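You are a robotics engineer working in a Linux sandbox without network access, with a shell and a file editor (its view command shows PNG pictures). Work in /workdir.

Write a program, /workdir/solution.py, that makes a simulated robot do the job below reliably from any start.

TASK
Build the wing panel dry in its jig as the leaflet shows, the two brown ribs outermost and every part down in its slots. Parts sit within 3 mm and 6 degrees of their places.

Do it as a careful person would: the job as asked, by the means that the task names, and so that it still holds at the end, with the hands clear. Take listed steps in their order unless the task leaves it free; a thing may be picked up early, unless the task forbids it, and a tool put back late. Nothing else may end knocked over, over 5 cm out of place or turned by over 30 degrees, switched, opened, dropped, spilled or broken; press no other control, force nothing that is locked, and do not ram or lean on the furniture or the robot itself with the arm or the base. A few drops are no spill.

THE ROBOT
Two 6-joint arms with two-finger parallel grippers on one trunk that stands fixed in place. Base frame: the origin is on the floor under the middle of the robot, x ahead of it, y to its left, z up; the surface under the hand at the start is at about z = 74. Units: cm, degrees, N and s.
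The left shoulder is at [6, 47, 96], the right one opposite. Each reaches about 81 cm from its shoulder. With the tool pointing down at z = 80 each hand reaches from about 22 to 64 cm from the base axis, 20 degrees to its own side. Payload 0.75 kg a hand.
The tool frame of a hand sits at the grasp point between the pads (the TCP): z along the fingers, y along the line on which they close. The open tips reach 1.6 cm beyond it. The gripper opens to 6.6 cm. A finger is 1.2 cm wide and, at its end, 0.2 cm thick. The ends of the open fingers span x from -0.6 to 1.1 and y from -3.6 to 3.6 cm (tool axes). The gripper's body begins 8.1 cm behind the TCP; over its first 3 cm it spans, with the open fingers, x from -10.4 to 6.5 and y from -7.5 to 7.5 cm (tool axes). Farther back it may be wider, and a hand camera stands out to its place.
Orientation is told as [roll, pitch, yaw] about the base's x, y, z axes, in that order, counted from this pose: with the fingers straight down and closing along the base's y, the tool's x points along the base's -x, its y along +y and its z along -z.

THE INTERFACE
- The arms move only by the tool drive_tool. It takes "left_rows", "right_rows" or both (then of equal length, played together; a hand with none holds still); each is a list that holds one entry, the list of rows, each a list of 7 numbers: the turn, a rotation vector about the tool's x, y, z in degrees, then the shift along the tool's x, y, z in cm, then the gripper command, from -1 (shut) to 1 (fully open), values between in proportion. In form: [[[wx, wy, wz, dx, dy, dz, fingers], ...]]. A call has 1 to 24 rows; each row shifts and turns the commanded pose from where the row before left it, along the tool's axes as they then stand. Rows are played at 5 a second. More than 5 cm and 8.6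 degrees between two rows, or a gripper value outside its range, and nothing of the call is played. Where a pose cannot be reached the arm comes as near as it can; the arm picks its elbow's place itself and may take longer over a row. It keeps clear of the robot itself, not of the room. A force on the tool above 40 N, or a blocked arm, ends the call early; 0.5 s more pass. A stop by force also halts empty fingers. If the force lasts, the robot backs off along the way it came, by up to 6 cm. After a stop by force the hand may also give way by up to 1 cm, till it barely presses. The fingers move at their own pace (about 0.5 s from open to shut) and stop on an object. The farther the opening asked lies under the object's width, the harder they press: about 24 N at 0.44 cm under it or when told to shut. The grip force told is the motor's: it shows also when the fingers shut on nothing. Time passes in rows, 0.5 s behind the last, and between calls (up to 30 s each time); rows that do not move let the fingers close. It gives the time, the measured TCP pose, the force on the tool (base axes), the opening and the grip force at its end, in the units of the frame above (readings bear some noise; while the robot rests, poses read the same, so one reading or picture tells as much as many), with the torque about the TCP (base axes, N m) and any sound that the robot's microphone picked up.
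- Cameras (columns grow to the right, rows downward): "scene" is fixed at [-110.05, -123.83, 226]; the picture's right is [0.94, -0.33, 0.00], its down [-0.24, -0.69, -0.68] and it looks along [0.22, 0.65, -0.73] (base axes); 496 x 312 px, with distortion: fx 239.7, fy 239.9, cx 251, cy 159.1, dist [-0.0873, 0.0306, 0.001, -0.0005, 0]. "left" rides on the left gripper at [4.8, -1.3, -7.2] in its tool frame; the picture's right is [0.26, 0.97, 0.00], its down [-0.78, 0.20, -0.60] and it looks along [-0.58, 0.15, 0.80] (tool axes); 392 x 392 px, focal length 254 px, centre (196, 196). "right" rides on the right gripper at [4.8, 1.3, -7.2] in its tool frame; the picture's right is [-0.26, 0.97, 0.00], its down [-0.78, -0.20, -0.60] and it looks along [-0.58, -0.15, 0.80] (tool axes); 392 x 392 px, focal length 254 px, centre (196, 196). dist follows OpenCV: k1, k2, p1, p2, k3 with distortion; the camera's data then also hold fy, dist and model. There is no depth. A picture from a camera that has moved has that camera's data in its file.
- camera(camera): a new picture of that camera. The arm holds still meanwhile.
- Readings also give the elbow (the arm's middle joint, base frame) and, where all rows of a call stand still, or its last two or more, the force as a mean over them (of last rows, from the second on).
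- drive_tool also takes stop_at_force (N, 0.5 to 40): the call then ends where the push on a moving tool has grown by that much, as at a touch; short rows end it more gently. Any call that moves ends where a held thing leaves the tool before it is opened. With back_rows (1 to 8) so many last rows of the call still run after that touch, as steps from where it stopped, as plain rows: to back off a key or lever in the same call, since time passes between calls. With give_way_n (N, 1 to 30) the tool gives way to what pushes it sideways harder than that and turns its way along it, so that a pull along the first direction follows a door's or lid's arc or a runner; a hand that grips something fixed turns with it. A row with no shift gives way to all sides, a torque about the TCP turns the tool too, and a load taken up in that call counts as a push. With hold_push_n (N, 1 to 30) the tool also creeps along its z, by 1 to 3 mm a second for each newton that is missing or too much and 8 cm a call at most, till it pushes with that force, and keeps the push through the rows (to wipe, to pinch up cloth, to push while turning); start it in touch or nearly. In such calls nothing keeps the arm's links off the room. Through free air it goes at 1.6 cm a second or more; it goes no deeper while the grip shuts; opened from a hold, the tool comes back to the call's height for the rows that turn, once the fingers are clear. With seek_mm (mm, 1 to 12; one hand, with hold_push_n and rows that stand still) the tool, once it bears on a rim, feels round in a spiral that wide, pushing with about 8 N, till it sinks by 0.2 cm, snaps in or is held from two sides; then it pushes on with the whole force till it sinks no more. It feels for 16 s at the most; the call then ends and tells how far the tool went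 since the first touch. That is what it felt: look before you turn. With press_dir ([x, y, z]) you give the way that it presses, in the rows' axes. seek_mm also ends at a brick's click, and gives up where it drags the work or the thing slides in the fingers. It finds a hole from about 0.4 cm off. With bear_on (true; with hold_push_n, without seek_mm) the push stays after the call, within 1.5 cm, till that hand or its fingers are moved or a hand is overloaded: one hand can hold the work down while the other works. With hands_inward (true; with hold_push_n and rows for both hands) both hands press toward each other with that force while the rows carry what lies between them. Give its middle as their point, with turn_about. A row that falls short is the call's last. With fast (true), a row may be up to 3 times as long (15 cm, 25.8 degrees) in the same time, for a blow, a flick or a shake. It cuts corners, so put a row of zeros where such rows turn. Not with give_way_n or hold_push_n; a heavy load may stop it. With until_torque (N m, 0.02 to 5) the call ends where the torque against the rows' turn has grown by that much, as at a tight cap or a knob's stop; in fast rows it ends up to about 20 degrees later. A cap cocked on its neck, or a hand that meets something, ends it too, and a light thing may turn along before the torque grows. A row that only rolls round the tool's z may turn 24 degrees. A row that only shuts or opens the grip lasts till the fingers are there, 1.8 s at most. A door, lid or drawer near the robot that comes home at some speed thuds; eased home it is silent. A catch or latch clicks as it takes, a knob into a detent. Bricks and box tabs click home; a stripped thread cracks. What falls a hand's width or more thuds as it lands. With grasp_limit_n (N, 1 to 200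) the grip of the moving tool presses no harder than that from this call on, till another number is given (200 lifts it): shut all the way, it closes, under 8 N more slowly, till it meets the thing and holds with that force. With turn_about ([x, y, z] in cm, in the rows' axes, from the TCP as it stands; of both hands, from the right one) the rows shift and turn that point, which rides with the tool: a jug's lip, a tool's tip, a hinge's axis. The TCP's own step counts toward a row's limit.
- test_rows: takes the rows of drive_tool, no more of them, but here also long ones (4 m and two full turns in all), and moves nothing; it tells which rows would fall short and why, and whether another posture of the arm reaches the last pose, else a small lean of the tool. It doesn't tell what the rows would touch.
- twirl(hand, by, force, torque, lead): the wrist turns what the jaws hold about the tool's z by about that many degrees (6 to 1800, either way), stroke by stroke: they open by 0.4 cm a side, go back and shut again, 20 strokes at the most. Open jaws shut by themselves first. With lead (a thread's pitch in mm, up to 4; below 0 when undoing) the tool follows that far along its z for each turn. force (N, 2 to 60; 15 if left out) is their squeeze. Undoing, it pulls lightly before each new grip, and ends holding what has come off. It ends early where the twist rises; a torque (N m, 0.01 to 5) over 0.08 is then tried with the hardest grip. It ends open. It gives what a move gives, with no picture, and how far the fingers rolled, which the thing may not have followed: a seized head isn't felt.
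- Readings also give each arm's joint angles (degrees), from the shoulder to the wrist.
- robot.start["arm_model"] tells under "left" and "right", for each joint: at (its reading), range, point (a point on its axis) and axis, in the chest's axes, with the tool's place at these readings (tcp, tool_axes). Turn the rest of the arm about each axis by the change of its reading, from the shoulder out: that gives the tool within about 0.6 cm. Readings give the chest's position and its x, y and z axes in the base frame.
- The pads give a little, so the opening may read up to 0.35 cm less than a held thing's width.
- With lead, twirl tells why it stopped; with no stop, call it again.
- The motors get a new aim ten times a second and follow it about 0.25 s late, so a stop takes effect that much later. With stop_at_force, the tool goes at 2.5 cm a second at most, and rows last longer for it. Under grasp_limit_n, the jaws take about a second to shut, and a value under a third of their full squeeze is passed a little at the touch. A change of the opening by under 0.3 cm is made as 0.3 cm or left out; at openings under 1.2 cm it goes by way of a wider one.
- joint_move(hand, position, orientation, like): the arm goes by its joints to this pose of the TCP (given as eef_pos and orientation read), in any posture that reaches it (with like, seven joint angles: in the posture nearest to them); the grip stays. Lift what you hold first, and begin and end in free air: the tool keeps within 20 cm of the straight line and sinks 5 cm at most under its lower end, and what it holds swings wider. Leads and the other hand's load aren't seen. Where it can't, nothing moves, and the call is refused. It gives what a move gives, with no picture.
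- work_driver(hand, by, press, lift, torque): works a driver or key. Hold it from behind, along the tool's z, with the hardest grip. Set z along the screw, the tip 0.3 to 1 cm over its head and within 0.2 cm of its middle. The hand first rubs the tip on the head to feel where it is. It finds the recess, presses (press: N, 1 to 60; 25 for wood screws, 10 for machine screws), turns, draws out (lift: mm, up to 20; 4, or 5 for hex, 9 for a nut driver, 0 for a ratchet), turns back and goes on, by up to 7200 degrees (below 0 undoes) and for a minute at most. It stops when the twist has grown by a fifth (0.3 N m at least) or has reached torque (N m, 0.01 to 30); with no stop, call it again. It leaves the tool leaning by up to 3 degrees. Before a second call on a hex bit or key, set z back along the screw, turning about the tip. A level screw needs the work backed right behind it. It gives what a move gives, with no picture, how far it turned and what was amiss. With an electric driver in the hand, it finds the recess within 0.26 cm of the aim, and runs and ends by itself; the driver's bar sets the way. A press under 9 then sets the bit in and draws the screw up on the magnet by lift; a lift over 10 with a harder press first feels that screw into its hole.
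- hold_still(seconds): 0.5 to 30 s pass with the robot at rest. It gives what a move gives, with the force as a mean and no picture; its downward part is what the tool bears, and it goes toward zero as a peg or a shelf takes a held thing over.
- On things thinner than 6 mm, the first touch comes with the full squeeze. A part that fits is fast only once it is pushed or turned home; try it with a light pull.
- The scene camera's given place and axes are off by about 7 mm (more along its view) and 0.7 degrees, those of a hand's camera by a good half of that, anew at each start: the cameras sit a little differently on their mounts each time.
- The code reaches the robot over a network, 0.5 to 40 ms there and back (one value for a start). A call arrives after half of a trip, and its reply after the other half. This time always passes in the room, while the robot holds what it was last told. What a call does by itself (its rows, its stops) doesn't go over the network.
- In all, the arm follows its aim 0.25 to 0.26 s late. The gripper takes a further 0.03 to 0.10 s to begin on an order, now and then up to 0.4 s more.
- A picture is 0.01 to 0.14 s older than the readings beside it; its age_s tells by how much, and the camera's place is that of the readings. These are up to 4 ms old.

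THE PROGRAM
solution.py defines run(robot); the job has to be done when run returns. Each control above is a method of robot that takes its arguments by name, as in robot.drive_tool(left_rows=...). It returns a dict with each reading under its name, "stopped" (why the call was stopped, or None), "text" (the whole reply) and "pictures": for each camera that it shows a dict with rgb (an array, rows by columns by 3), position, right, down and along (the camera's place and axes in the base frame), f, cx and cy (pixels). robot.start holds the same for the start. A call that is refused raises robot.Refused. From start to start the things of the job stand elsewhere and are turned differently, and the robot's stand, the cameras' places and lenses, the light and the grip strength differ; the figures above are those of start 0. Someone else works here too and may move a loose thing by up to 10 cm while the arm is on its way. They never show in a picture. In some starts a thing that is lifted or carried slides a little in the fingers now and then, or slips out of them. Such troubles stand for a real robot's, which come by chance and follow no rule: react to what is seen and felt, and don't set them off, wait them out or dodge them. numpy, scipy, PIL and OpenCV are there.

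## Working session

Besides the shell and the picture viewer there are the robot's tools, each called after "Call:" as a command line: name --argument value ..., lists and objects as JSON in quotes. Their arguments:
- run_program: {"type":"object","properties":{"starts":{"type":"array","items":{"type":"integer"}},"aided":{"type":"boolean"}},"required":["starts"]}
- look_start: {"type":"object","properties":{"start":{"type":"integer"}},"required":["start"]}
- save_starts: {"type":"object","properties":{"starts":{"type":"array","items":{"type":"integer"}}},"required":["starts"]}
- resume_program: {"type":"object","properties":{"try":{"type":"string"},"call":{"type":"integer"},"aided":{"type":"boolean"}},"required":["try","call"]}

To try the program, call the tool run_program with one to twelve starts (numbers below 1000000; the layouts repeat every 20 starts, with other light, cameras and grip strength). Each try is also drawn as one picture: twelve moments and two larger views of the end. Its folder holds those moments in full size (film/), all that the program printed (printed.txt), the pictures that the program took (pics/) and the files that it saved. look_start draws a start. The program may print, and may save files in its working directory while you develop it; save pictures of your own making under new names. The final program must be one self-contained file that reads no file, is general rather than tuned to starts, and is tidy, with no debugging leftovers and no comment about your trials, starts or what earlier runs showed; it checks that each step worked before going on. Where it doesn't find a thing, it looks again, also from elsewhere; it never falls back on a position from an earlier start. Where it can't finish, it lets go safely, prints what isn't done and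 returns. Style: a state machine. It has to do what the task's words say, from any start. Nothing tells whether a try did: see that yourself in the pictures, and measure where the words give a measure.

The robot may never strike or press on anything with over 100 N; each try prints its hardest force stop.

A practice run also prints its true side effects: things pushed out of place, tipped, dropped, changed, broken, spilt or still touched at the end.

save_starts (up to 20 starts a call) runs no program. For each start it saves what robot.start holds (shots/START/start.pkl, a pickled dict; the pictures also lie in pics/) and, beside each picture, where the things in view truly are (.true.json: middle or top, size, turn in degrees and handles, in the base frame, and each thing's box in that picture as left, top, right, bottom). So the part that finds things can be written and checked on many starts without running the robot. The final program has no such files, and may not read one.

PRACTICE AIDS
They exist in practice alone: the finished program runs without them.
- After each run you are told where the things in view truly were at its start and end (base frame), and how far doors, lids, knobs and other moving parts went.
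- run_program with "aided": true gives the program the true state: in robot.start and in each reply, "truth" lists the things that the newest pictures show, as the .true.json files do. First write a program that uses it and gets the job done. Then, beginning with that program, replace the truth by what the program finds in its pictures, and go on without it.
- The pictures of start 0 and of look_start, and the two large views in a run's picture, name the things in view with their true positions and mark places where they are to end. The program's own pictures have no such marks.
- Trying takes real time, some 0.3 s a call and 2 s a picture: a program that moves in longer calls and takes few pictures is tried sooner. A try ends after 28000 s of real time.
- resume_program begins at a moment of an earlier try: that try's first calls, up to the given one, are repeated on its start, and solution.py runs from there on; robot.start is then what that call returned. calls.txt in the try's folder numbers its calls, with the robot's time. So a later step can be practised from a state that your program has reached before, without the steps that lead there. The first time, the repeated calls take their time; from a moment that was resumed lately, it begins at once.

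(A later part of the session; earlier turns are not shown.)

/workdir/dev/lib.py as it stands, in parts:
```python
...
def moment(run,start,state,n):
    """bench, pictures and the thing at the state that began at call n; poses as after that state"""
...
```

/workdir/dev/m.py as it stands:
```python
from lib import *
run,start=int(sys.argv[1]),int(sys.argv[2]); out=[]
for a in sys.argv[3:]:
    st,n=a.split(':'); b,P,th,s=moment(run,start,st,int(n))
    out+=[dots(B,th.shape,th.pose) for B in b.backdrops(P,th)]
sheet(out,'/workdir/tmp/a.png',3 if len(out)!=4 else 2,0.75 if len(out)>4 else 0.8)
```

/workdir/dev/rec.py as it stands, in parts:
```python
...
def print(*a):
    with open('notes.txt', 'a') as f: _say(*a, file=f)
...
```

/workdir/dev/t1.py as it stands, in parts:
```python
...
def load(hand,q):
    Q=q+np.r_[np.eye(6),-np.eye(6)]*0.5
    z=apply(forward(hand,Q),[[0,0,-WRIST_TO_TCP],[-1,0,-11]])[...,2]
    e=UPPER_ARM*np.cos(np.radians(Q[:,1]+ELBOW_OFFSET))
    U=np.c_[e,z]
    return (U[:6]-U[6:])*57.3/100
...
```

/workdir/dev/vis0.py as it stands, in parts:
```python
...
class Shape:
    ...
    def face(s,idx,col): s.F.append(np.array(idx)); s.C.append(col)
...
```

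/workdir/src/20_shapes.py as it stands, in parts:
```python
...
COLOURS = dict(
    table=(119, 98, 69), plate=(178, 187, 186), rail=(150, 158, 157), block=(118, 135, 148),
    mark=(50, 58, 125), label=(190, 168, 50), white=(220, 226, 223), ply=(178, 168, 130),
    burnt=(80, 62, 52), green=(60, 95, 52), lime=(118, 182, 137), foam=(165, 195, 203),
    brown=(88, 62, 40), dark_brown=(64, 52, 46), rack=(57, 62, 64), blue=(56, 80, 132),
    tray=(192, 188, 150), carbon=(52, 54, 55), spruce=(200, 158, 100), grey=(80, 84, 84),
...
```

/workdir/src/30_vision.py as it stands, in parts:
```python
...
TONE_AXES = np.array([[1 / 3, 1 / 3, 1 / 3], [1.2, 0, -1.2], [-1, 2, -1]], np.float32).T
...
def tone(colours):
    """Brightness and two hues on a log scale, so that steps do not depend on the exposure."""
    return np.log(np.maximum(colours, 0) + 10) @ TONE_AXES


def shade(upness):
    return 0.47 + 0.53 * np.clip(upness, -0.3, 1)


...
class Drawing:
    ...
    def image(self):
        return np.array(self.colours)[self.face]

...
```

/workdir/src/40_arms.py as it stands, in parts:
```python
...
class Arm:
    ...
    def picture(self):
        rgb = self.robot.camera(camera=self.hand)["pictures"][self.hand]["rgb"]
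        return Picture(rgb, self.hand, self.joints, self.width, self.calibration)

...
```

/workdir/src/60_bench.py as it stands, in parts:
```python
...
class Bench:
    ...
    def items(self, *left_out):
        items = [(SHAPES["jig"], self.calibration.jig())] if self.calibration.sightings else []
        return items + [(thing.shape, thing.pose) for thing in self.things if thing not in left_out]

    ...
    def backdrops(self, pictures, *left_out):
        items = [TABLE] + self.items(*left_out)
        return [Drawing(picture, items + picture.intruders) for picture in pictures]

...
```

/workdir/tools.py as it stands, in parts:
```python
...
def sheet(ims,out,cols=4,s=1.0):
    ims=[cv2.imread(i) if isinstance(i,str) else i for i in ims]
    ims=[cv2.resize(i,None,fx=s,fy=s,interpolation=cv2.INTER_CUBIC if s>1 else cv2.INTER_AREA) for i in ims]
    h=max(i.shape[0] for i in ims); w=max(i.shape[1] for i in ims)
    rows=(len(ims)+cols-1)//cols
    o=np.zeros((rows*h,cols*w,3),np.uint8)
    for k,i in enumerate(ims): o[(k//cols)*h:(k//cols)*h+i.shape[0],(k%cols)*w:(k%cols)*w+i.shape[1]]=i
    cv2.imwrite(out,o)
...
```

Call:
run_program --starts '[0,1,2,3,4,5,6,7]' --aided true

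```text
start 0: the program ran to its end; ended at 1358 s after 772 calls; force stops 0; side effects: none; picture: runs/015_start0/film.png
truly, at the start (base frame, cm): main spar middle [39.4, 1.3, 76.0], turned -98.0 degrees; rear spar middle [35.4, 1.9, 75.5], turned -98.0 degrees; end rib middle [63.7, 40.8, 76.1], turned -96.0 degrees; foam core rib middle [64.4, 47.7, 76.1], turned -96.0 degrees; foam core rib middle [64.1, 44.3, 76.1], turned -96.0 degrees; foam core rib middle [63.3, 37.3, 76.1], turned -96.0 degrees; foam core rib middle [62.9, 33.8, 76.1], turned -96.0 degrees; end rib middle [62.5, 30.4, 76.1], turned -96.0 degrees; servo mount middle [43.4, 47.4, 75.5], turned -30.0 degrees; servo mount middle [39.5, 25.4, 75.5], turned -12.0 degrees; carbon tube middle [45.3, -25.9, 75.9], turned 6.0 degrees; spruce stringer middle [45.7, -29.9, 75.8], turned 6.0 degrees; leading edge strip middle [46.2, -34.6, 76.5], turned 6.0 degrees; trailing edge strip middle [63.8, -46.2, 74.6], turned 6.0 degrees; spar holder middle [37.4, 1.6, 74.8], turned -98.0 degrees; rib holder middle [63.3, 37.3, 74.7], turned -96.0 degrees
truly, at the end (base frame, cm): main spar middle [52.2, 1.6, 77.6], turned -90.0 degrees; rear spar middle [59.7, 1.5, 77.1], turned -90.0 degrees; end rib middle [55.3, 16.6, 77.7], turned -90.0 degrees; foam core rib middle [55.3, -3.4, 77.7], turned -90.0 degrees; foam core rib middle [55.3, 11.6, 77.7], turned -90.0 degrees; foam core rib middle [55.3, -8.5, 77.7], turned -90.0 degrees; foam core rib middle [55.3, 1.6, 77.7], turned -90.0 degrees; foam core rib middle [55.3, 6.6, 77.7], turned -90.0 degrees; end rib middle [55.3, -13.4, 77.7], turned -90.0 degrees; servo mount middle [56.0, -6.0, 77.7], turned -90.0 degrees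; servo mount middle [55.9, 9.0, 77.7], turned -90.0 degrees; carbon tube middle [50.2, 1.7, 78.4], turned 90.0 degrees; spruce stringer middle [57.7, 1.7, 78.2], turned 90.0 degrees; leading edge strip middle [47.5, 1.4, 77.3], turned -90.0 degrees; trailing edge strip middle [63.8, -46.2, 74.6], turned 6.0 degrees; blue mailer left front ear middle [38.1, -66.0, 74.1], turned to -0.0 degrees (shut 90.0, open 0.0)
truly, parts that move: blue mailer left front ear turns from 90 (shut) to 0 (open) degrees: -0 at the start, -0 to -0 on the way, -0 at the end; blue mailer left inner wall turns from 90 (shut) to 0 (open) degrees: 0 at the start, 0 to 0 on the way, 0 at the end; blue mailer left outer wall turns from 90 (shut) to 0 (open) degrees: -0 at the start, -0 to -0 on the way, -0 at the end; blue mailer left back ear turns from 90 (shut) to 0 (open) degrees: 0 at the start, 0 to 0 on the way, 0 at the end; blue mailer left lid wing turns from 90 (shut) to 0 (open) degrees: 0 at the start, 0 to 0 on the way, 0 at the end; blue mailer back wall turns from 90 (shut) to 0 (open) degrees: -0 at the start, -0 to -0 on the way, -0 at the end; blue mailer left wall top turns from 90 (shut) to 0 (open) degrees: 0 at the start, 0 to 0 on the way, 0 at the end; blue mailer front wall turns from 90 (shut) to 0 (open) degrees: 0 at the start, 0 to 0 on the way, 0 at the end
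seated 14 troubles 10 the trailing edge is not where it was calls 772 clock 1358.4 cpu 171

start 1: the program ran to its end; ended at 2070 s after 1138 calls; force stops 0; side effects: none; picture: runs/015_start1/film.png
truly, at the start (base frame, cm): main spar middle [34.0, -18.0, 76.0], turned -87.0 degrees; rear spar middle [30.0, -18.2, 75.5], turned -87.0 degrees; end rib middle [55.4, 19.2, 76.1], turned -97.0 degrees; foam core rib middle [56.2, 26.1, 76.1], turned -97.0 degrees; foam core rib middle [55.8, 22.6, 76.1], turned -97.0 degrees; foam core rib middle [55.0, 15.7, 76.1], turned -97.0 degrees; foam core rib middle [54.5, 12.2, 76.1], turned -97.0 degrees; foam core rib middle [53.7, 5.3, 76.1], turned -97.0 degrees; end rib middle [54.1, 8.7, 76.1], turned -97.0 degrees; servo mount middle [32.7, 22.1, 75.5], turned -77.0 degrees; servo mount middle [34.6, 7.6, 75.5], turned 170.0 degrees; carbon tube middle [41.7, -43.5, 75.9], turned 6.0 degrees; spruce stringer middle [42.1, -47.5, 75.8], turned 6.0 degrees; leading edge strip middle [47.2, -66.6, 75.1], turned -176.0 degrees; trailing edge strip middle [43.3, -58.4, 76.0], turned 6.0 degrees; rib holder middle [55.0, 15.7, 74.7], turned -97.0 degrees
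truly, at the end (base frame, cm): main spar middle [47.2, -18.4, 77.6], turned 90.0 degrees; rear spar middle [54.7, -18.4, 77.1], turned 90.0 degrees; end rib middle [50.3, -3.5, 77.7], turned -90.0 degrees; foam core rib middle [50.3, -28.4, 77.7], turned -90.0 degrees; foam core rib middle [50.3, -23.4, 77.7], turned -90.0 degrees; foam core rib middle [50.3, -18.5, 77.7], turned -90.0 degrees; foam core rib middle [50.3, -13.4, 77.7], turned -90.0 degrees; foam core rib middle [50.3, -8.4, 77.7], turned -90.0 degrees; end rib middle [50.3, -33.5, 77.7], turned -90.0 degrees; servo mount middle [51.0, -10.8, 77.7], turned -90.0 degrees; servo mount middle [51.1, -25.8, 77.7], turned -90.0 degrees; carbon tube middle [45.2, -18.4, 78.4], turned -90.0 degrees; spruce stringer middle [52.8, -18.5, 78.2], turned -90.0 degrees; leading edge strip middle [42.6, -18.4, 77.3], turned -90.0 degrees; trailing edge strip middle [58.9, -18.6, 76.8], turned -90.0 degrees; strip holder middle [42.6, -51.7, 75.0], turned -84.0 degrees
truly, parts that move: blue mailer left inner wall turns from 90 (shut) to 0 (open) degrees: 0 at the start, 0 to 0 on the way, 0 at the end; blue mailer left wall top turns from 90 (shut) to 0 (open) degrees: 0 at the start, 0 to 0 on the way, 0 at the end; blue mailer left front ear turns from 90 (shut) to 0 (open) degrees: -0 at the start, -0 to -0 on the way, -0 at the end; blue mailer left lid wing turns from 90 (shut) to 0 (open) degrees: 0 at the start, 0 to 0 on the way, 0 at the end; blue mailer left back ear turns from 90 (shut) to 0 (open) degrees: 0 at the start, 0 to 0 on the way, 0 at the end; blue mailer left outer wall turns from 90 (shut) to 0 (open) degrees: -0 at the start, -0 to -0 on the way, -0 at the end
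seated 15 troubles 7 a pose was out of reach calls 1138 clock 2070.0 cpu 202

start 2: the program ran to its end; ended at 1850 s after 1073 calls; force stops 0; side effects: none; picture: runs/015_start2/film.png
truly, at the start (base frame, cm): main spar middle [34.7, 4.9, 76.0], turned -87.0 degrees; rear spar middle [30.7, 4.7, 75.5], turned -87.0 degrees; end rib middle [50.0, 32.7, 76.1], turned -87.0 degrees; foam core rib middle [49.6, 39.7, 76.1], turned -87.0 degrees; foam core rib middle [49.8, 36.2, 76.1], turned -87.0 degrees; foam core rib middle [50.2, 29.2, 76.1], turned -87.0 degrees; foam core rib middle [50.4, 25.7, 76.1], turned -87.0 degrees; foam core rib middle [50.8, 18.7, 76.1], turned -87.0 degrees; end rib middle [50.6, 22.2, 76.1], turned -87.0 degrees; servo mount middle [33.8, 32.5, 75.5], turned -20.0 degrees; servo mount middle [36.3, 42.0, 75.5], turned -17.0 degrees; carbon tube middle [48.4, -27.3, 75.9], turned 2.0 degrees; spruce stringer middle [48.6, -31.2, 75.8], turned 2.0 degrees; leading edge strip middle [48.7, -36.0, 76.5], turned 2.0 degrees; trailing edge strip middle [56.1, -49.3, 74.6], turned -1.0 degrees; spar holder middle [32.7, 4.8, 74.8], turned -87.0 degrees
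truly, at the end (base frame, cm): main spar middle [47.2, -3.5, 77.6], turned -90.0 degrees; rear spar middle [54.7, -3.5, 77.1], turned -90.0 degrees; end rib middle [50.3, -18.5, 77.7], turned -90.0 degrees; foam core rib middle [50.3, -13.5, 77.7], turned -90.0 degrees; foam core rib middle [50.3, -8.4, 77.7], turned -90.0 degrees; foam core rib middle [50.3, -3.4, 77.7], turned -90.0 degrees; foam core rib middle [50.2, 6.5, 77.7], turned -90.0 degrees; foam core rib middle [50.3, 1.6, 77.7], turned -90.0 degrees; end rib middle [50.2, 11.5, 77.7], turned -90.0 degrees; servo mount middle [51.0, 4.0, 77.7], turned -90.0 degrees; servo mount middle [51.0, -10.9, 77.7], turned -90.0 degrees; carbon tube middle [45.2, -3.2, 78.4], turned -90.0 degrees; spruce stringer middle [52.7, -3.6, 78.2], turned -90.0 degrees; leading edge strip middle [42.6, -3.4, 77.3], turned -90.0 degrees; trailing edge strip middle [58.9, -3.4, 76.8], turned -90.0 degrees; blue mailer left inner wall middle [41.7, -63.1, 74.1], turned to 0.0 degrees (shut 90.0, open 0.0)
truly, parts that move: blue mailer left inner wall turns from 90 (shut) to 0 (open) degrees: 0 at the start, 0 to 0 on the way, 0 at the end; blue mailer left outer wall turns from 90 (shut) to 0 (open) degrees: -0 at the start, -0 to -0 on the way, -0 at the end; blue mailer left front ear turns from 90 (shut) to 0 (open) degrees: -0 at the start, -0 to -0 on the way, -0 at the end; blue mailer left back ear turns from 90 (shut) to 0 (open) degrees: 0 at the start, 0 to 0 on the way, 0 at the end; blue mailer left lid wing turns from 90 (shut) to 0 (open) degrees: 0 at the start, 0 to 0 on the way, 0 at the end; blue mailer left wall top turns from 90 (shut) to 0 (open) degrees: 0 at the start, 0 to 0 on the way, 0 at the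 end; blue mailer front wall turns from 90 (shut) to 0 (open) degrees: 0 at the start, 0 to 0 on the way, 0 at the end
seated 15 troubles 8 the trailing edge is not where it was calls 1073 clock 1850.0 cpu 187

start 3: the program ran to its end; ended at 1580 s after 871 calls; force stops 0; side effects: none; picture: runs/015_start3/film.png
truly, at the start (base frame, cm): main spar middle [42.8, -9.7, 76.0], turned -88.0 degrees; rear spar middle [38.8, -9.9, 75.5], turned -88.0 degrees; end rib middle [56.6, 26.3, 76.1], turned -83.0 degrees; foam core rib middle [55.7, 33.2, 76.1], turned -83.0 degrees; foam core rib middle [56.1, 29.7, 76.1], turned -83.0 degrees; foam core rib middle [57.0, 22.8, 76.1], turned -83.0 degrees; foam core rib middle [57.4, 19.3, 76.1], turned -83.0 degrees; foam core rib middle [58.3, 12.4, 76.1], turned -83.0 degrees; end rib middle [57.8, 15.8, 76.1], turned -83.0 degrees; servo mount middle [40.9, 16.7, 75.5], turned 92.0 degrees; servo mount middle [37.6, 24.9, 75.5], turned 96.0 degrees; carbon tube middle [53.0, -38.5, 75.9], turned -8.0 degrees; spruce stringer middle [52.5, -42.5, 75.8], turned -8.0 degrees; leading edge strip middle [51.9, -47.2, 76.5], turned -8.0 degrees; trailing edge strip middle [56.0, -57.9, 75.8], turned -156.0 degrees; spar holder middle [40.8, -9.8, 74.8], turned -88.0 degrees
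truly, at the end (base frame, cm): main spar middle [52.2, -13.5, 77.6], turned -90.0 degrees; rear spar middle [59.7, -13.5, 77.1], turned -90.0 degrees; end rib middle [55.2, -28.5, 77.7], turned -90.0 degrees; foam core rib middle [55.2, -23.5, 77.7], turned -90.0 degrees; foam core rib middle [55.2, -18.4, 77.7], turned -90.0 degrees; foam core rib middle [55.2, -13.5, 77.7], turned -90.0 degrees; foam core rib middle [55.2, -8.5, 77.7], turned -90.0 degrees; foam core rib middle [55.2, -3.4, 77.7], turned -90.0 degrees; end rib middle [55.2, 1.5, 77.7], turned -90.0 degrees; servo mount middle [55.9, -5.8, 77.7], turned -90.0 degrees; servo mount middle [56.0, -21.0, 77.7], turned -90.0 degrees; carbon tube middle [50.1, -13.5, 78.4], turned 90.0 degrees; spruce stringer middle [57.7, -13.5, 78.2], turned -90.0 degrees; leading edge strip middle [47.6, -13.6, 77.3], turned -90.0 degrees; trailing edge strip middle [63.8, -13.6, 76.8], turned -90.0 degrees; strip holder middle [51.9, -46.7, 75.0], turned -98.0 degrees
truly, parts that move: blue mailer left inner wall turns from 90 (shut) to 0 (open) degrees: 0 at the start, 0 to 0 on the way, 0 at the end
seated 15 troubles 2 the trailing edge is not where it was calls 871 clock 1580.2 cpu 178

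start 4: the program ran to its end; ended at 1459 s after 816 calls; force stops 0; side effects: none; picture: runs/015_start4/film.png
truly, at the start (base frame, cm): main spar middle [36.1, -7.8, 76.0], turned -85.0 degrees; rear spar middle [32.1, -8.1, 75.5], turned -85.0 degrees; end rib middle [55.1, 34.3, 76.1], turned -90.0 degrees; foam core rib middle [55.1, 41.3, 76.1], turned -90.0 degrees; foam core rib middle [55.1, 37.8, 76.1], turned -90.0 degrees; foam core rib middle [55.1, 30.8, 76.1], turned -90.0 degrees; foam core rib middle [55.1, 27.3, 76.1], turned -90.0 degrees; foam core rib middle [55.2, 20.3, 76.1], turned -90.0 degrees; end rib middle [55.2, 23.8, 76.1], turned -90.0 degrees; servo mount middle [33.6, 40.3, 75.5], turned 38.0 degrees; servo mount middle [37.8, 26.7, 75.5], turned -103.0 degrees; carbon tube middle [43.1, -29.6, 75.9], turned 1.0 degrees; spruce stringer middle [43.2, -33.6, 75.8], turned 1.0 degrees; leading edge strip middle [43.2, -38.3, 76.5], turned 1.0 degrees; trailing edge strip middle [52.0, -44.6, 76.0], turned -179.0 degrees; rib holder middle [55.1, 30.8, 74.7], turned -90.0 degrees
truly, at the end (base frame, cm): main spar middle [47.2, -3.5, 77.6], turned -90.0 degrees; rear spar middle [54.7, -3.5, 77.1], turned -90.0 degrees; end rib middle [50.2, 11.5, 77.7], turned -90.0 degrees; foam core rib middle [50.2, -13.5, 77.7], turned -90.0 degrees; foam core rib middle [50.2, -8.5, 77.7], turned -90.0 degrees; foam core rib middle [50.2, -3.5, 77.7], turned -90.0 degrees; foam core rib middle [50.2, 6.5, 77.7], turned -90.0 degrees; foam core rib middle [50.2, 1.5, 77.7], turned -90.0 degrees; end rib middle [50.2, -18.5, 77.7], turned -90.0 degrees; servo mount middle [50.9, 3.9, 77.7], turned -90.0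 degrees; servo mount middle [51.0, -11.0, 77.7], turned -90.0 degrees; carbon tube middle [45.1, -3.3, 78.4], turned -90.0 degrees; spruce stringer middle [52.7, -3.5, 78.2], turned -90.0 degrees; leading edge strip middle [42.6, -3.5, 77.3], turned -90.0 degrees; trailing edge strip middle [58.9, -3.5, 76.8], turned -90.0 degrees; blue mailer left inner wall middle [41.7, -63.1, 74.1], turned to 0.0 degrees (shut 90.0, open 0.0)
truly, parts that move: blue mailer left inner wall turns from 90 (shut) to 0 (open) degrees: 0 at the start, 0 to 0 on the way, 0 at the end; blue mailer left front ear turns from 90 (shut) to 0 (open) degrees: -0 at the start, -0 to -0 on the way, -0 at the end; blue mailer left outer wall turns from 90 (shut) to 0 (open) degrees: -0 at the start, -0 to -0 on the way, -0 at the end; blue mailer left wall top turns from 90 (shut) to 0 (open) degrees: 0 at the start, 0 to 0 on the way, 0 at the end; blue mailer left back ear turns from 90 (shut) to 0 (open) degrees: 0 at the start, 0 to 0 on the way, 0 at the end; blue mailer left lid wing turns from 90 (shut) to 0 (open) degrees: 0 at the start, 0 to 0 on the way, 0 at the end; blue mailer front wall turns from 90 (shut) to 0 (open) degrees: 0 at the start, 0 to 0 on the way, 0 at the end
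seated 15 troubles 1 the end rib is not where it was calls 816 clock 1459.4 cpu 152

start 5: the program ran to its end; ended at 1360 s after 766 calls; force stops 0; side effects: none; picture: runs/015_start5/film.png
truly, at the start (base frame, cm): main spar middle [35.0, -7.9, 76.0], turned -87.0 degrees; rear spar middle [31.0, -8.1, 75.5], turned -87.0 degrees; end rib middle [53.9, 33.0, 76.1], turned -98.0 degrees; foam core rib middle [54.9, 39.9, 76.1], turned -98.0 degrees; foam core rib middle [54.4, 36.5, 76.1], turned -98.0 degrees; foam core rib middle [53.4, 29.5, 76.1], turned -98.0 degrees; foam core rib middle [52.9, 26.1, 76.1], turned -98.0 degrees; foam core rib middle [51.9, 19.1, 76.1], turned -98.0 degrees; end rib middle [52.4, 22.6, 76.1], turned -98.0 degrees; servo mount middle [33.5, 27.0, 75.5], turned 80.0 degrees; servo mount middle [40.2, 37.6, 75.5], turned -90.0 degrees; carbon tube middle [42.3, -30.1, 75.9], turned 1.0 degrees; spruce stringer middle [42.4, -34.1, 75.8], turned 1.0 degrees; leading edge strip middle [42.5, -38.8, 76.5], turned 1.0 degrees; trailing edge strip middle [51.6, -48.3, 76.0], turned -153.0 degrees; spar holder middle [33.0, -8.0, 74.8], turned -87.0 degrees
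truly, at the end (base frame, cm): main spar middle [47.2, -3.5, 77.6], turned -90.0 degrees; rear spar middle [54.7, -3.5, 77.1], turned -90.0 degrees; end rib middle [50.2, 11.5, 77.7], turned -90.0 degrees; foam core rib middle [50.2, -8.5, 77.7], turned -90.0 degrees; foam core rib middle [50.2, -3.5, 77.7], turned -90.0 degrees; foam core rib middle [50.1, -13.5, 77.7], turned -90.0 degrees; foam core rib middle [50.2, 1.5, 77.7], turned -90.0 degrees; foam core rib middle [50.2, 6.5, 77.7], turned -90.0 degrees; end rib middle [50.2, -18.5, 77.7], turned -90.0 degrees; servo mount middle [51.0, 4.0, 77.7], turned -90.0 degrees; servo mount middle [51.0, -11.0, 77.7], turned -90.0 degrees; carbon tube middle [45.0, -3.4, 78.4], turned -90.0 degrees; spruce stringer middle [52.6, -3.4, 78.2], turned -90.0 degrees; leading edge strip middle [42.6, -3.5, 77.3], turned -90.0 degrees; trailing edge strip middle [58.8, -3.5, 76.8], turned -90.0 degrees; blue mailer left inner wall middle [41.7, -63.1, 74.1], turned to 0.0 degrees (shut 90.0, open 0.0)
truly, parts that move: blue mailer left inner wall turns from 90 (shut) to 0 (open) degrees: 0 at the start, 0 to 0 on the way, 0 at the end
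seated 15 troubles 1 the foam rib is not where it was calls 766 clock 1360.0 cpu 156

start 6: the program ran to its end; ended at 1600 s after 872 calls; force stops 0; side effects: none; picture: runs/015_start6/film.png
truly, at the start (base frame, cm): main spar middle [38.3, -15.7, 76.0], turned -90.0 degrees; rear spar middle [29.5, -17.7, 74.9], turned 89.0 degrees; end rib middle [57.3, 17.9, 76.1], turned -88.0 degrees; foam core rib middle [57.0, 24.9, 76.1], turned -88.0 degrees; foam core rib middle [57.2, 21.4, 76.1], turned -88.0 degrees; foam core rib middle [57.5, 14.4, 76.1], turned -88.0 degrees; foam core rib middle [57.6, 10.9, 76.1], turned -88.0 degrees; foam core rib middle [57.9, 3.9, 76.1], turned -88.0 degrees; end rib middle [57.7, 7.4, 76.1], turned -88.0 degrees; servo mount middle [35.8, 11.3, 75.5], turned -159.0 degrees; servo mount middle [42.5, 23.6, 75.5], turned -140.0 degrees; carbon tube middle [41.2, -42.3, 75.9], turned 11.0 degrees; spruce stringer middle [42.0, -46.2, 75.8], turned 11.0 degrees; leading edge strip middle [42.9, -50.8, 76.5], turned 11.0 degrees; trailing edge strip middle [63.5, -62.7, 74.6], turned -173.0 degrees; spar holder middle [36.3, -15.7, 74.8], turned -90.0 degrees
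truly, at the end (base frame, cm): main spar middle [47.2, -18.5, 77.6], turned -90.0 degrees; rear spar middle [54.7, -18.5, 77.1], turned -90.0 degrees; end rib middle [50.3, -3.5, 77.7], turned -90.0 degrees; foam core rib middle [50.3, -23.5, 77.7], turned -90.0 degrees; foam core rib middle [50.3, -28.5, 77.7], turned -90.0 degrees; foam core rib middle [50.3, -18.5, 77.7], turned -90.0 degrees; foam core rib middle [50.3, -13.6, 77.7], turned -90.0 degrees; foam core rib middle [50.3, -8.5, 77.7], turned -90.0 degrees; end rib middle [50.3, -33.5, 77.7], turned -90.0 degrees; servo mount middle [50.9, -11.0, 77.7], turned -90.0 degrees; servo mount middle [50.9, -26.0, 77.7], turned -90.0 degrees; carbon tube middle [45.2, -18.6, 78.4], turned -90.0 degrees; spruce stringer middle [52.8, -18.5, 78.2], turned -90.0 degrees; leading edge strip middle [42.6, -18.4, 77.3], turned -90.0 degrees; trailing edge strip middle [44.1, -57.1, 76.0], turned 11.0 degrees; strip holder middle [42.8, -50.3, 75.0], turned -79.0 degrees
seated 14 troubles 13 no free way calls 872 clock 1599.5 cpu 181

start 7: the program ran to its end; ended at 1284 s after 729 calls; force stops 0; side effects: none; picture: runs/015_start7/film.png
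truly, at the start (base frame, cm): main spar middle [33.2, -8.0, 76.0], turned -90.0 degrees; rear spar middle [29.2, -8.0, 75.5], turned -90.0 degrees; end rib middle [54.6, 36.9, 76.1], turned -86.0 degrees; foam core rib middle [54.1, 43.9, 76.1], turned -86.0 degrees; foam core rib middle [54.3, 40.4, 76.1], turned -86.0 degrees; foam core rib middle [54.9, 33.4, 76.1], turned -86.0 degrees; foam core rib middle [55.1, 29.9, 76.1], turned -86.0 degrees; foam core rib middle [55.7, 22.9, 76.1], turned -86.0 degrees; end rib middle [55.4, 26.4, 76.1], turned -86.0 degrees; servo mount middle [32.3, 15.7, 75.5], turned -84.0 degrees; servo mount middle [40.7, 32.7, 75.5], turned 119.0 degrees; carbon tube middle [46.7, -28.8, 75.9], turned 0.0 degrees; spruce stringer middle [46.7, -32.8, 75.8], turned 0.0 degrees; leading edge strip middle [45.5, -50.1, 75.1], turned 179.0 degrees; trailing edge strip middle [46.7, -43.8, 76.0], turned 0.0 degrees; rib holder middle [54.9, 33.4, 74.7], turned -86.0 degrees
truly, at the end (base frame, cm): main spar middle [47.2, -3.5, 77.6], turned -90.0 degrees; rear spar middle [54.7, -3.5, 77.1], turned -90.0 degrees; end rib middle [50.1, 11.5, 77.7], turned -90.0 degrees; foam core rib middle [50.1, -8.5, 77.7], turned -90.0 degrees; foam core rib middle [50.1, -3.5, 77.7], turned -90.0 degrees; foam core rib middle [50.1, -13.5, 77.7], turned -90.0 degrees; foam core rib middle [50.1, 6.5, 77.7], turned -90.0 degrees; foam core rib middle [50.1, 1.5, 77.7], turned -90.0 degrees; end rib middle [50.1, -18.5, 77.7], turned -90.0 degrees; servo mount middle [51.0, -11.0, 77.7], turned -90.0 degrees; servo mount middle [50.9, 3.9, 77.7], turned -90.0 degrees; carbon tube middle [45.0, -3.6, 78.4], turned -90.0 degrees; spruce stringer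 middle [52.6, -3.5, 78.2], turned -90.0 degrees; leading edge strip middle [42.5, -3.6, 77.3], turned -90.0 degrees; trailing edge strip middle [58.9, -3.5, 76.8], turned -90.0 degrees; blue mailer left inner wall middle [41.7, -63.1, 74.1], turned to 0.0 degrees (shut 90.0, open 0.0)
truly, parts that move: blue mailer left inner wall turns from 90 (shut) to 0 (open) degrees: 0 at the start, 0 to 0 on the way, 0 at the end; blue mailer left front ear turns from 90 (shut) to 0 (open) degrees: -0 at the start, -0 to -0 on the way, -0 at the end; blue mailer left wall top turns from 90 (shut) to 0 (open) degrees: 0 at the start, 0 to 0 on the way, 0 at the end; blue mailer left outer wall turns from 90 (shut) to 0 (open) degrees: -0 at the start, -0 to -0 on the way, -0 at the end; blue mailer left back ear turns from 90 (shut) to 0 (open) degrees: 0 at the start, 0 to 0 on the way, 0 at the end; blue mailer left lid wing turns from 90 (shut) to 0 (open) degrees: 0 at the start, 0 to 0 on the way, 0 at the end; blue mailer front wall turns from 90 (shut) to 0 (open) degrees: 0 at the start, 0 to 0 on the way, 0 at the end
seated 15 troubles 0 None calls 729 clock 1284.1 cpu 147
```

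```bash
cd /workdir && for k in 0 1 2 3 4 5 6 7; do echo "== $k"; grep -B2 -E 'TROUBLE|STOPPED|REFUSED' runs/015_start$k/notes.txt | grep -v -E ' miss |^--' | cut -c1-130 | head -24; done
```

```text
== 0
   located leading edge 0.31 326 [-0.06  0.06 -0.03 -0.37 -0.37  0.3 ] max [0.16 0.08 0.14]
   SEAT [48.05  0.84 76.15] OK
   TROUBLE 1 the trailing edge is not where it was
[715] survey
   missing {}
   TROUBLE 2 the trailing edge is not where it was
[722] survey
   missing {}
   TROUBLE 3 the trailing edge is not where it was
[728] survey
   missing {}
   TROUBLE 4 the trailing edge is not where it was
[734] survey
   missing {}
   TROUBLE 5 the trailing edge is not where it was
[740] survey
   missing {}
   TROUBLE 6 the trailing edge is not where it was
[746] survey
   missing {}
   TROUBLE 7 the trailing edge is not where it was
[752] survey
   missing {}
   TROUBLE 8 the trailing edge is not where it was
== 1
[188] inspect
   located end rib 0.5 147 [ 0.03  0.12  0.05  0.11  0.09 -0.24] max [0.15 0.04 0.06]
   TROUBLE 1 the end rib did not go into its slots
[191] approach end rib right cost 0.3 lean 0 at [1.35 0.   1.  ]
   fit 0.27 200 [ 0.04  0.08  0.01 -0.07  0.41 -0.19]
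   TROUBLE 2 the end rib is not where it was
   located servo mount 0.33 225 [  0.96  -0.04  -0.4   -2.19 -11.66  -0.36] max [1.05 0.08 1.17]
   located servo mount 0.25 510 [  0.94   0.    -0.36  -1.92 -11.46  -0.16] max [1.02 0.11 1.11]
   TROUBLE 1 the servo mount is not where it was
   located servo mount 0.34 249 [  0.89  -0.01  -0.25  -1.62 -19.6   -1.03] max [1.13 0.1  1.46]
   located servo mount 0.45 724 [  0.72   0.19   0.53   0.32 -26.28   0.1 ] max [1.07 0.2  2.04]
   TROUBLE 2 the servo mount is not down in its slots
   width 1.62 grasp [-0.07  0.   -0.21  0.   -0.13  0.  ]
[1032] carry
  STOPPED 1033 stopped in row 17 (right hand): the held thing left the tool; the commanded pose is now the measured one
   INTERRUPTED stopped in row 17 (right hand): the held thing left the tool; the commanded pose is now the measured one
   TROUBLE 1 stopped in row 17 (right hand): the held thing left the tool; the commanded pose is now the measured one
[1033] recover
   TROUBLE 2 the leading edge is not where it was
[1134] finish
   INTERRUPTED a pose was out of reach
   TROUBLE 1 a pose was out of reach
== 2
   INTERRUPTED the fingers missed the trailing edge
   TROUBLE 1 the fingers missed the trailing edge
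[895] recover
   TROUBLE 2 the trailing edge is not where it was
   INTERRUPTED the fingers missed the trailing edge
   TROUBLE 3 the fingers missed the trailing edge
[923] recover
   TROUBLE 4 the trailing edge is not where it was
   INTERRUPTED the fingers missed the trailing edge
   TROUBLE 5 the fingers missed the trailing edge
[947] recover
   TROUBLE 6 the trailing edge is not where it was
   INTERRUPTED the fingers missed the trailing edge
   TROUBLE 7 the fingers missed the trailing edge
[974] recover
   TROUBLE 8 the trailing edge is not where it was
== 3
   width 3.62 grasp [-0.01 -0.   -0.09  0.   -0.13  0.  ]
[797] carry
  STOPPED 798 stopped in row 6 (right hand): the held thing left the tool; the commanded pose is now the measured one
   INTERRUPTED stopped in row 6 (right hand): the held thing left the tool; the commanded pose is now the measured one
   TROUBLE 1 stopped in row 6 (right hand): the held thing left the tool; the commanded pose is now the measured one
[798] recover
   TROUBLE 2 the trailing edge is not where it was
== 4
   located end rib 0.35 273 [-0.06 -0.06 -0.3  -0.37 -0.41  0.16] max [0.08 0.08 0.35]
   located end rib 0.29 615 [ 0.02 -0.08  0.02  0.3   0.    0.15] max [0.02 0.11 0.02]
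   TROUBLE 1 the end rib is not where it was
== 5
   located foam rib 0.31 481 [ 0.03 -0.09 -0.37 -1.19  0.6  -0.03] max [0.06 0.09 0.44]
   located foam rib 0.3 1057 [ 0.04 -0.03  0.03 -1.19  0.52 -0.05] max [0.07 0.04 0.1 ]
   TROUBLE 1 the foam rib is not where it was
== 6
[115] carry
   INTERRUPTED no free way
   TROUBLE 1 no free way
[195] approach end rib right cost 0.1 lean 0 at [1.35 0.   1.  ]
   fit 0.29 167 [ 0.06 -0.05  0.01 -0.3   0.31 -0.04]
   TROUBLE 1 the end rib is not where it was
[206] approach end rib right cost 0.3 lean 12 at [1.35 0.   1.08]
   fit 0.29 183 [-0.02  0.    0.    0.02 -0.35  0.11]
   TROUBLE 2 the end rib is not where it was
[857] carry
   INTERRUPTED no free way
   TROUBLE 1 no free way
[858] carry
   INTERRUPTED no free way
   TROUBLE 2 no free way
[858] carry
   INTERRUPTED no free way
   TROUBLE 3 no free way
[858] carry
   INTERRUPTED no free way
   TROUBLE 4 no free way
[858] carry
   INTERRUPTED no free way
   TROUBLE 5 no free way
== 7
```

```bash
cd /workdir && grep -v ' miss ' runs/015_start1/notes.txt | sed -n '/approach end rib/,/\[191\]/p' | head -48 | cut -c1-120; python3 dev/m.py 15 6 approach:195 && cp tmp/a.png tmp/b.png && python3 dev/m.py 15 1 approach:191 aim:$(grep -m1 -A0 -E '^\[1[5-7][0-9]\] aim' runs/015_start1/notes.txt | tr -dc 0-9) && python3 -c "
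from tools import *
a=cv2.imread('tmp/a.png'); b=cv2.imread('tmp/b.png'); w=b.shape[0]
sheet([b[:,:w],a[:,:w],a[:,w:2*w],a[:,2*w:3*w]],'tmp/a.png',2,0.85)"
```

```text
[137] approach end rib left cost 3.7 lean 42 at [1.35 0.   1.27]
   fit 0.37 158 [ 0.05  0.03  0.08  0.12  0.11 -0.14]
[141] pick
   width 0.49 grasp [ 0.2   0.   -0.07  0.    0.66  0.  ]
[152] carry
[153] aim
   fit 0.25 287 [-0.11  0.    0.03 -0.29 -0.81 -0.24]
   fit 0.24 297 [-0.13 -0.    0.05 -0.21 -0.42 -0.16]
   in hand [0. 0. 0. 0. 0. 0.] width 0.48
[157] carry
[160] aim
   fit 0.23 272 [-0.05 -0.02  0.02  1.21 -1.57  1.21]
   fit 0.21 263 [-0.03 -0.03 -0.01  1.15 -2.31  1.18]
   in hand [0. 0. 0. 0. 0. 0.] width 0.48
[164] carry
[167] aim
   fit 0.24 288 [-0.09  0.01 -0.17  0.59 -2.78  0.45]
   fit 0.22 294 [-0.08 -0.02 -0.09  1.14 -1.35  1.3 ]
   in hand [0. 0. 0. 0. 0. 0.] width 0.48
[170] carry
[172] aim
   fit 0.19 303 [-0.04  0.01 -0.04  0.81 -0.14  0.66]
   fit 0.2 310 [-0.04  0.01 -0.05  0.84  0.17  0.7 ]
   in hand [0. 0. 0. 0. 0. 0.] width 0.48
[176] carry
[179] aim
   fit 0.17 239 [-0.09 -0.02  0.05 -0.16  2.09  0.06]
   fit 0.3 182 [ 0.8   0.07 -0.49  0.06 -5.89 -0.13]
   in hand [0. 0. 0. 0. 0. 0.] width 0.48
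[180] insert
[185] release
[188] inspect
   located end rib 0.5 147 [ 0.03  0.12  0.05  0.11  0.09 -0.24] max [0.15 0.04 0.06]
   TROUBLE 1 the end rib did not go into its slots
   rest [37. -8. 74.] 
[191] approach end rib right cost 0.3 lean 0 at [1.35 0.   1.  ]
[208] approach end rib right cost 0.8 lean 0 at [1.35 0.   1.  ]
   fit 0.31 203 [-0.    0.    0.04  0.11  0.21  0.06]
[212] pick
   width 0.48 grasp [-0.02  0.   -0.12  0.    0.02  0.  ]
[219] carry
[220] aim
   fit 0.47 245 [-0.02 -0.01 -0.11  0.34 -0.22  0.01]
   fit 0.47 246 [-0.02 -0.02 -0.12  0.28 -0.2  -0.01]
   in hand [-0.02  0.02 -0.1   0.34  0.22  0.01] width 0.48
[224] insert
[232] release
[235] inspect
```

View /workdir/tmp/a.png

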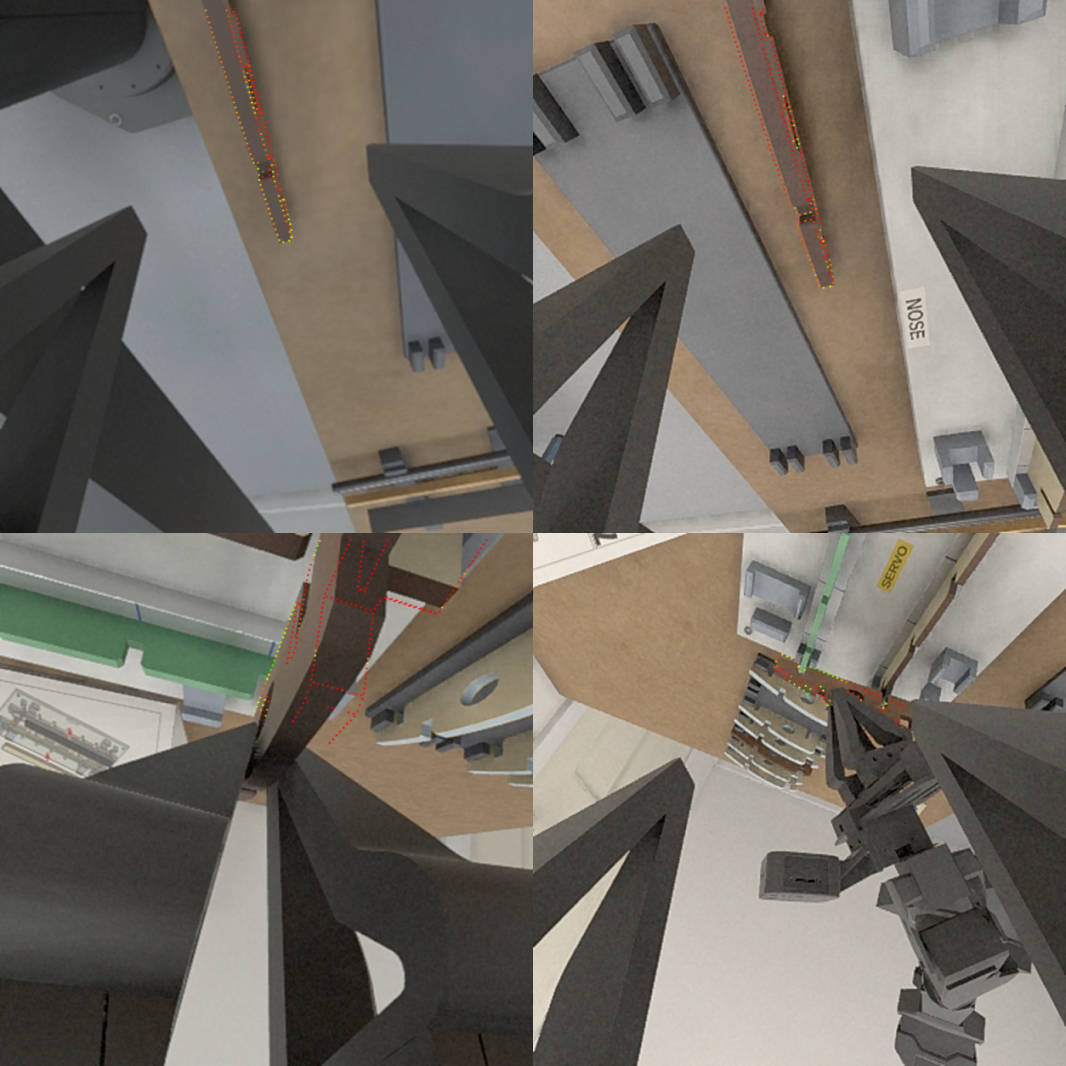

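```bash
cd /workdir && cat > dev/t_col2.py <<'EOF'
from lib import *
import lib,collections
R=collections.defaultdict(list)
class D2(Drawing):
    pass
inv={v:k for k,v in COLOURS.items()}
for start in range(8):
    S=pickle.load(open(f'/workdir/runs/015_start{start}/snaps.pkl','rb')); _r=lib.__dict__.setdefault('rd0',lib.rd)(15,start); lib.rd=lambda *a,_r=_r:_r
    acc=collections.defaultdict(list)
    for s in [s for s in S if s['state']=='inspect'][::2]:
        b,P,th,s=lib.moment(15,start,'inspect',s['n'])
        for B in b.backdrops(P[:2]):
            seen=tone(cv2.GaussianBlur(B.picture.rgb,(0,0),0.8)); up=np.array(B.upness); col=np.array(B.colours)/shade(up)[:,None]
            names=[inv.get(tuple(np.round(c).astype(int)),'none') for c in col]
            f=B.face.astype(np.float32); core=(cv2.erode(f,np.ones((5,5)))==cv2.dilate(f,np.ones((5,5))))&~B.hidden
            key=np.array([n+(' top' if u>0.8 else ' side' if abs(u)<0.3 else ' x') for n,u in zip(names,up)])[B.face]
            m=core&(key=='plate top')
            if m.sum()<500: continue
            e=seen-tone(B.image()); cast=np.r_[np.percentile(e[m][:,0],70),np.median(e[m][:,1:],0)]
            for k in np.unique(key[core]):
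                m=core&(key==k)
                if m.sum()>60 and not k.endswith('x'): acc[k].append(np.median(e[m],0)-cast)
    for k in acc: R[k]+=acc[k]
Ti=np.linalg.inv(TONE_AXES)
for k in sorted(R):
    e=np.array(R[k]); n=k.rsplit(' ',1)[0]
    if n=='none' or len(e)<6: continue
    c=np.array(COLOURS[n],np.float32)*(1 if 'top' in k else 0.47); new=(np.exp((tone(c)+np.median(e,0))@Ti)-10)/(1 if 'top' in k else 0.47)
    print(f'{k:16}{len(e):4}',np.median(e,0),'iqr',np.subtract(*np.percentile(e,[80,20],axis=0)),COLOURS[n],np.round(new))
EOF
cd dev; python3 t_col2.py
```

```text
balsa side        12 [0.07 0.1  0.01] iqr [0.16 0.02 0.01] (215, 213, 187) [243. 231. 192.]
balsa top         23 [ 0.09 -0.    0.  ] iqr [0.15 0.02 0.02] (215, 213, 187) [237. 235. 207.]
block side       110 [-0.06  0.   -0.  ] iqr [0.36 0.04 0.01] (118, 135, 148) [110. 126. 138.]
block top        126 [-0.07 -0.02 -0.02] iqr [0.26 0.02 0.01] (118, 135, 148) [109. 124. 139.]
blue side         31 [ 0.24  0.04 -0.02] iqr [0.36 0.5  0.08] (56, 80, 132) [ 79. 107. 171.]
blue top          27 [-0.23 -0.26  0.  ] iqr [0.37 0.38 0.06] (56, 80, 132) [ 37.  62. 116.]
brown side       106 [ 0.2  -0.14 -0.05] iqr [0.33 0.18 0.02] (88, 62, 40) [106.  79.  59.]
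burnt top         99 [-0.02 -0.02 -0.  ] iqr [0.29 0.04 0.02] (80, 62, 52) [78. 61. 51.]
carbon top         6 [ 0.13 -0.02 -0.01] iqr [0.24 0.02 0.02] (52, 54, 55) [60. 63. 65.]
dark_brown side   25 [ 0.45 -0.11  0.01] iqr [0.35 0.1  0.06] (64, 52, 46) [107.  94.  89.]
dark_brown top    65 [ 0.01 -0.03 -0.  ] iqr [0.25 0.03 0.01] (64, 52, 46) [64. 52. 47.]
finger side       69 [ 0.71 -0.02  0.04] iqr [0.2  0.02 0.01] (28, 28, 28) [77. 80. 79.]
finger top        56 [ 0.51 -0.04  0.03] iqr [0.29 0.03 0.02] (28, 28, 28) [52. 54. 54.]
foam side         35 [ 0.26 -0.04 -0.02] iqr [0.49 0.13 0.02] (165, 195, 203) [216. 257. 274.]
foam top          73 [-0.02 -0.13 -0.01] iqr [0.29 0.02 0.01] (165, 195, 203) [153. 191. 211.]
green side        72 [ 0.58 -0.32 -0.06] iqr [0.38 0.15 0.37] (60, 95, 52) [107. 181. 129.]
grey side         35 [ 0.05  0.04 -0.02] iqr [0.15 0.05 0.01] (80, 84, 84) [87. 88. 87.]
grey top           9 [ 0.05 -0.04 -0.02] iqr [0.45 0.02 0.01] (80, 84, 84) [83. 89. 91.]
label top         72 [-0.38 -0.33 -0.31] iqr [0.5  0.31 0.23] (190, 168, 50) [115.  99.  39.]
lime top          80 [-0.09 -0.03  0.08] iqr [0.21 0.02 0.03] (118, 182, 137) [104. 170. 124.]
plate side        27 [ 0.04  0.07 -0.  ] iqr [0.2  0.03 0.01] (178, 187, 186) [192. 194. 187.]
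plate top        156 [-0.11  0.    0.  ] iqr [0.12 0.   0.  ] (178, 187, 186) [158. 166. 165.]
ply side         136 [ 0.06 -0.    0.01] iqr [0.43 0.04 0.03] (178, 168, 130) [189. 180. 139.]
rack side         60 [-0.08  0.1  -0.03] iqr [0.36 0.16 0.03] (57, 62, 64) [55. 55. 55.]
rack top         134 [ 0.24 -0.04 -0.04] iqr [0.26 0.02 0.01] (57, 62, 64) [75. 81. 87.]
rail side         70 [ 0.36 -0.01  0.01] iqr [0.27 0.03 0.01] (150, 158, 157) [222. 236. 234.]
rail top         135 [-0.24 -0.01  0.01] iqr [0.33 0.05 0.04] (150, 158, 157) [115. 122. 121.]
spruce side       21 [-0.06  0.17  0.03] iqr [0.16 0.15 0.01] (200, 158, 100) [201. 148.  84.]
spruce top        15 [ 0.05 -0.04 -0.03] iqr [0.25 0.03 0.02] (200, 158, 100) [209. 166. 109.]
table top        156 [ 0.08 -0.1  -0.06] iqr [0.37 0.52 0.03] (119, 98, 69) [126. 105.  80.]
tray top          60 [-0.7   0.01 -0.02] iqr [0.64 0.04 0.02] (192, 188, 150) [91. 88. 69.]
white top         96 [-0.15 -0.    0.02] iqr [0.28 0.02 0.01] (220, 226, 223) [187. 194. 190.]
```

```bash
cd /workdir && awk '/approach servo/{c++} c>=1' runs/015_start1/notes.txt | grep -n '' | sed -n '1,200p' | grep -v -E ' miss ' | cut -d: -f2- | cut -c1-120 | grep -B22 -A3 -m1 'TROUBLE'; 
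```

```text
[638] approach servo mount right cost 0.9 lean 12 at [-1.    0.    1.18]
   fit 0.65 274 [ 0.04 -0.04 -0.02 -0.35  0.14 -0.17]
[644] pick
   width 1.12 grasp [ 0.22  0.   -0.28  0.    0.2   0.  ]
[651] carry
[652] aim
   fit 0.39 300 [ 0.02 -0.04 -0.18  0.08  0.59  0.05]
   fit 0.39 300 [ 0.02 -0.04 -0.2   0.06  0.68  0.03]
   in hand [ 0.08  0.04 -0.16  0.07 -0.59  0.07] width 1.12
[656] insert
[668] release
[671] inspect
   located servo mount 0.33 225 [  0.96  -0.04  -0.4   -2.19 -11.66  -0.36] max [1.05 0.08 1.17]
   located servo mount 0.25 510 [  0.94   0.    -0.36  -1.92 -11.46  -0.16] max [1.02 0.11 1.11]
   TROUBLE 1 the servo mount is not where it was
   SEAT [ 50.97 -25.39  76.15] 
[681] survey
   missing {}
```

```bash
cd /workdir && sed -n '/^\[656\]/,/^\[668\]/p' runs/015_start1/notes.txt; python3 dev/m.py 15 1 aim:652 inspect:671
```

```text
[656] insert
     657 z 81.63 miss [0.19 0.11 0.28] [ 0.13 -0.3  -0.06]
     658 z 81.68 miss [0.16 0.1  0.17] [ 0.13 -0.3  -0.06]
     659 z 81.70 miss [0.15 0.1  0.14] [ 0.13 -0.3  -0.07]
     660 z 81.13 miss [0.16 0.09 0.  ] [ 0.21 -0.32  0.08]
     661 z 81.03 miss [-0.09 -0.01  0.13] [-0.06  0.3   0.06]
     662 z 81.08 miss [0.1  0.09 0.06] [ 0.12 -0.21  0.1 ]
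     663 z 81.05 miss [0.09 0.08 0.07] [ 0.12 -0.21  0.1 ]
     664 z 81.08 miss [0.02 0.05 0.01] [ 0.03 -0.01  0.12]
     665 z 79.93 miss [0.13 0.06 0.05] [ 0.   -0.11 -0.03]
     666 z 79.13 miss [0.22 0.04 0.3 ] [-0.01 -0.12 -0.06]
     667 z 77.53 miss [0.03 0.1  0.67] [0.16 0.06 0.14]
     668 z 77.53 miss [-0.07 -0.02  0.64] [-0.01  0.47  0.01]
[668] release
```

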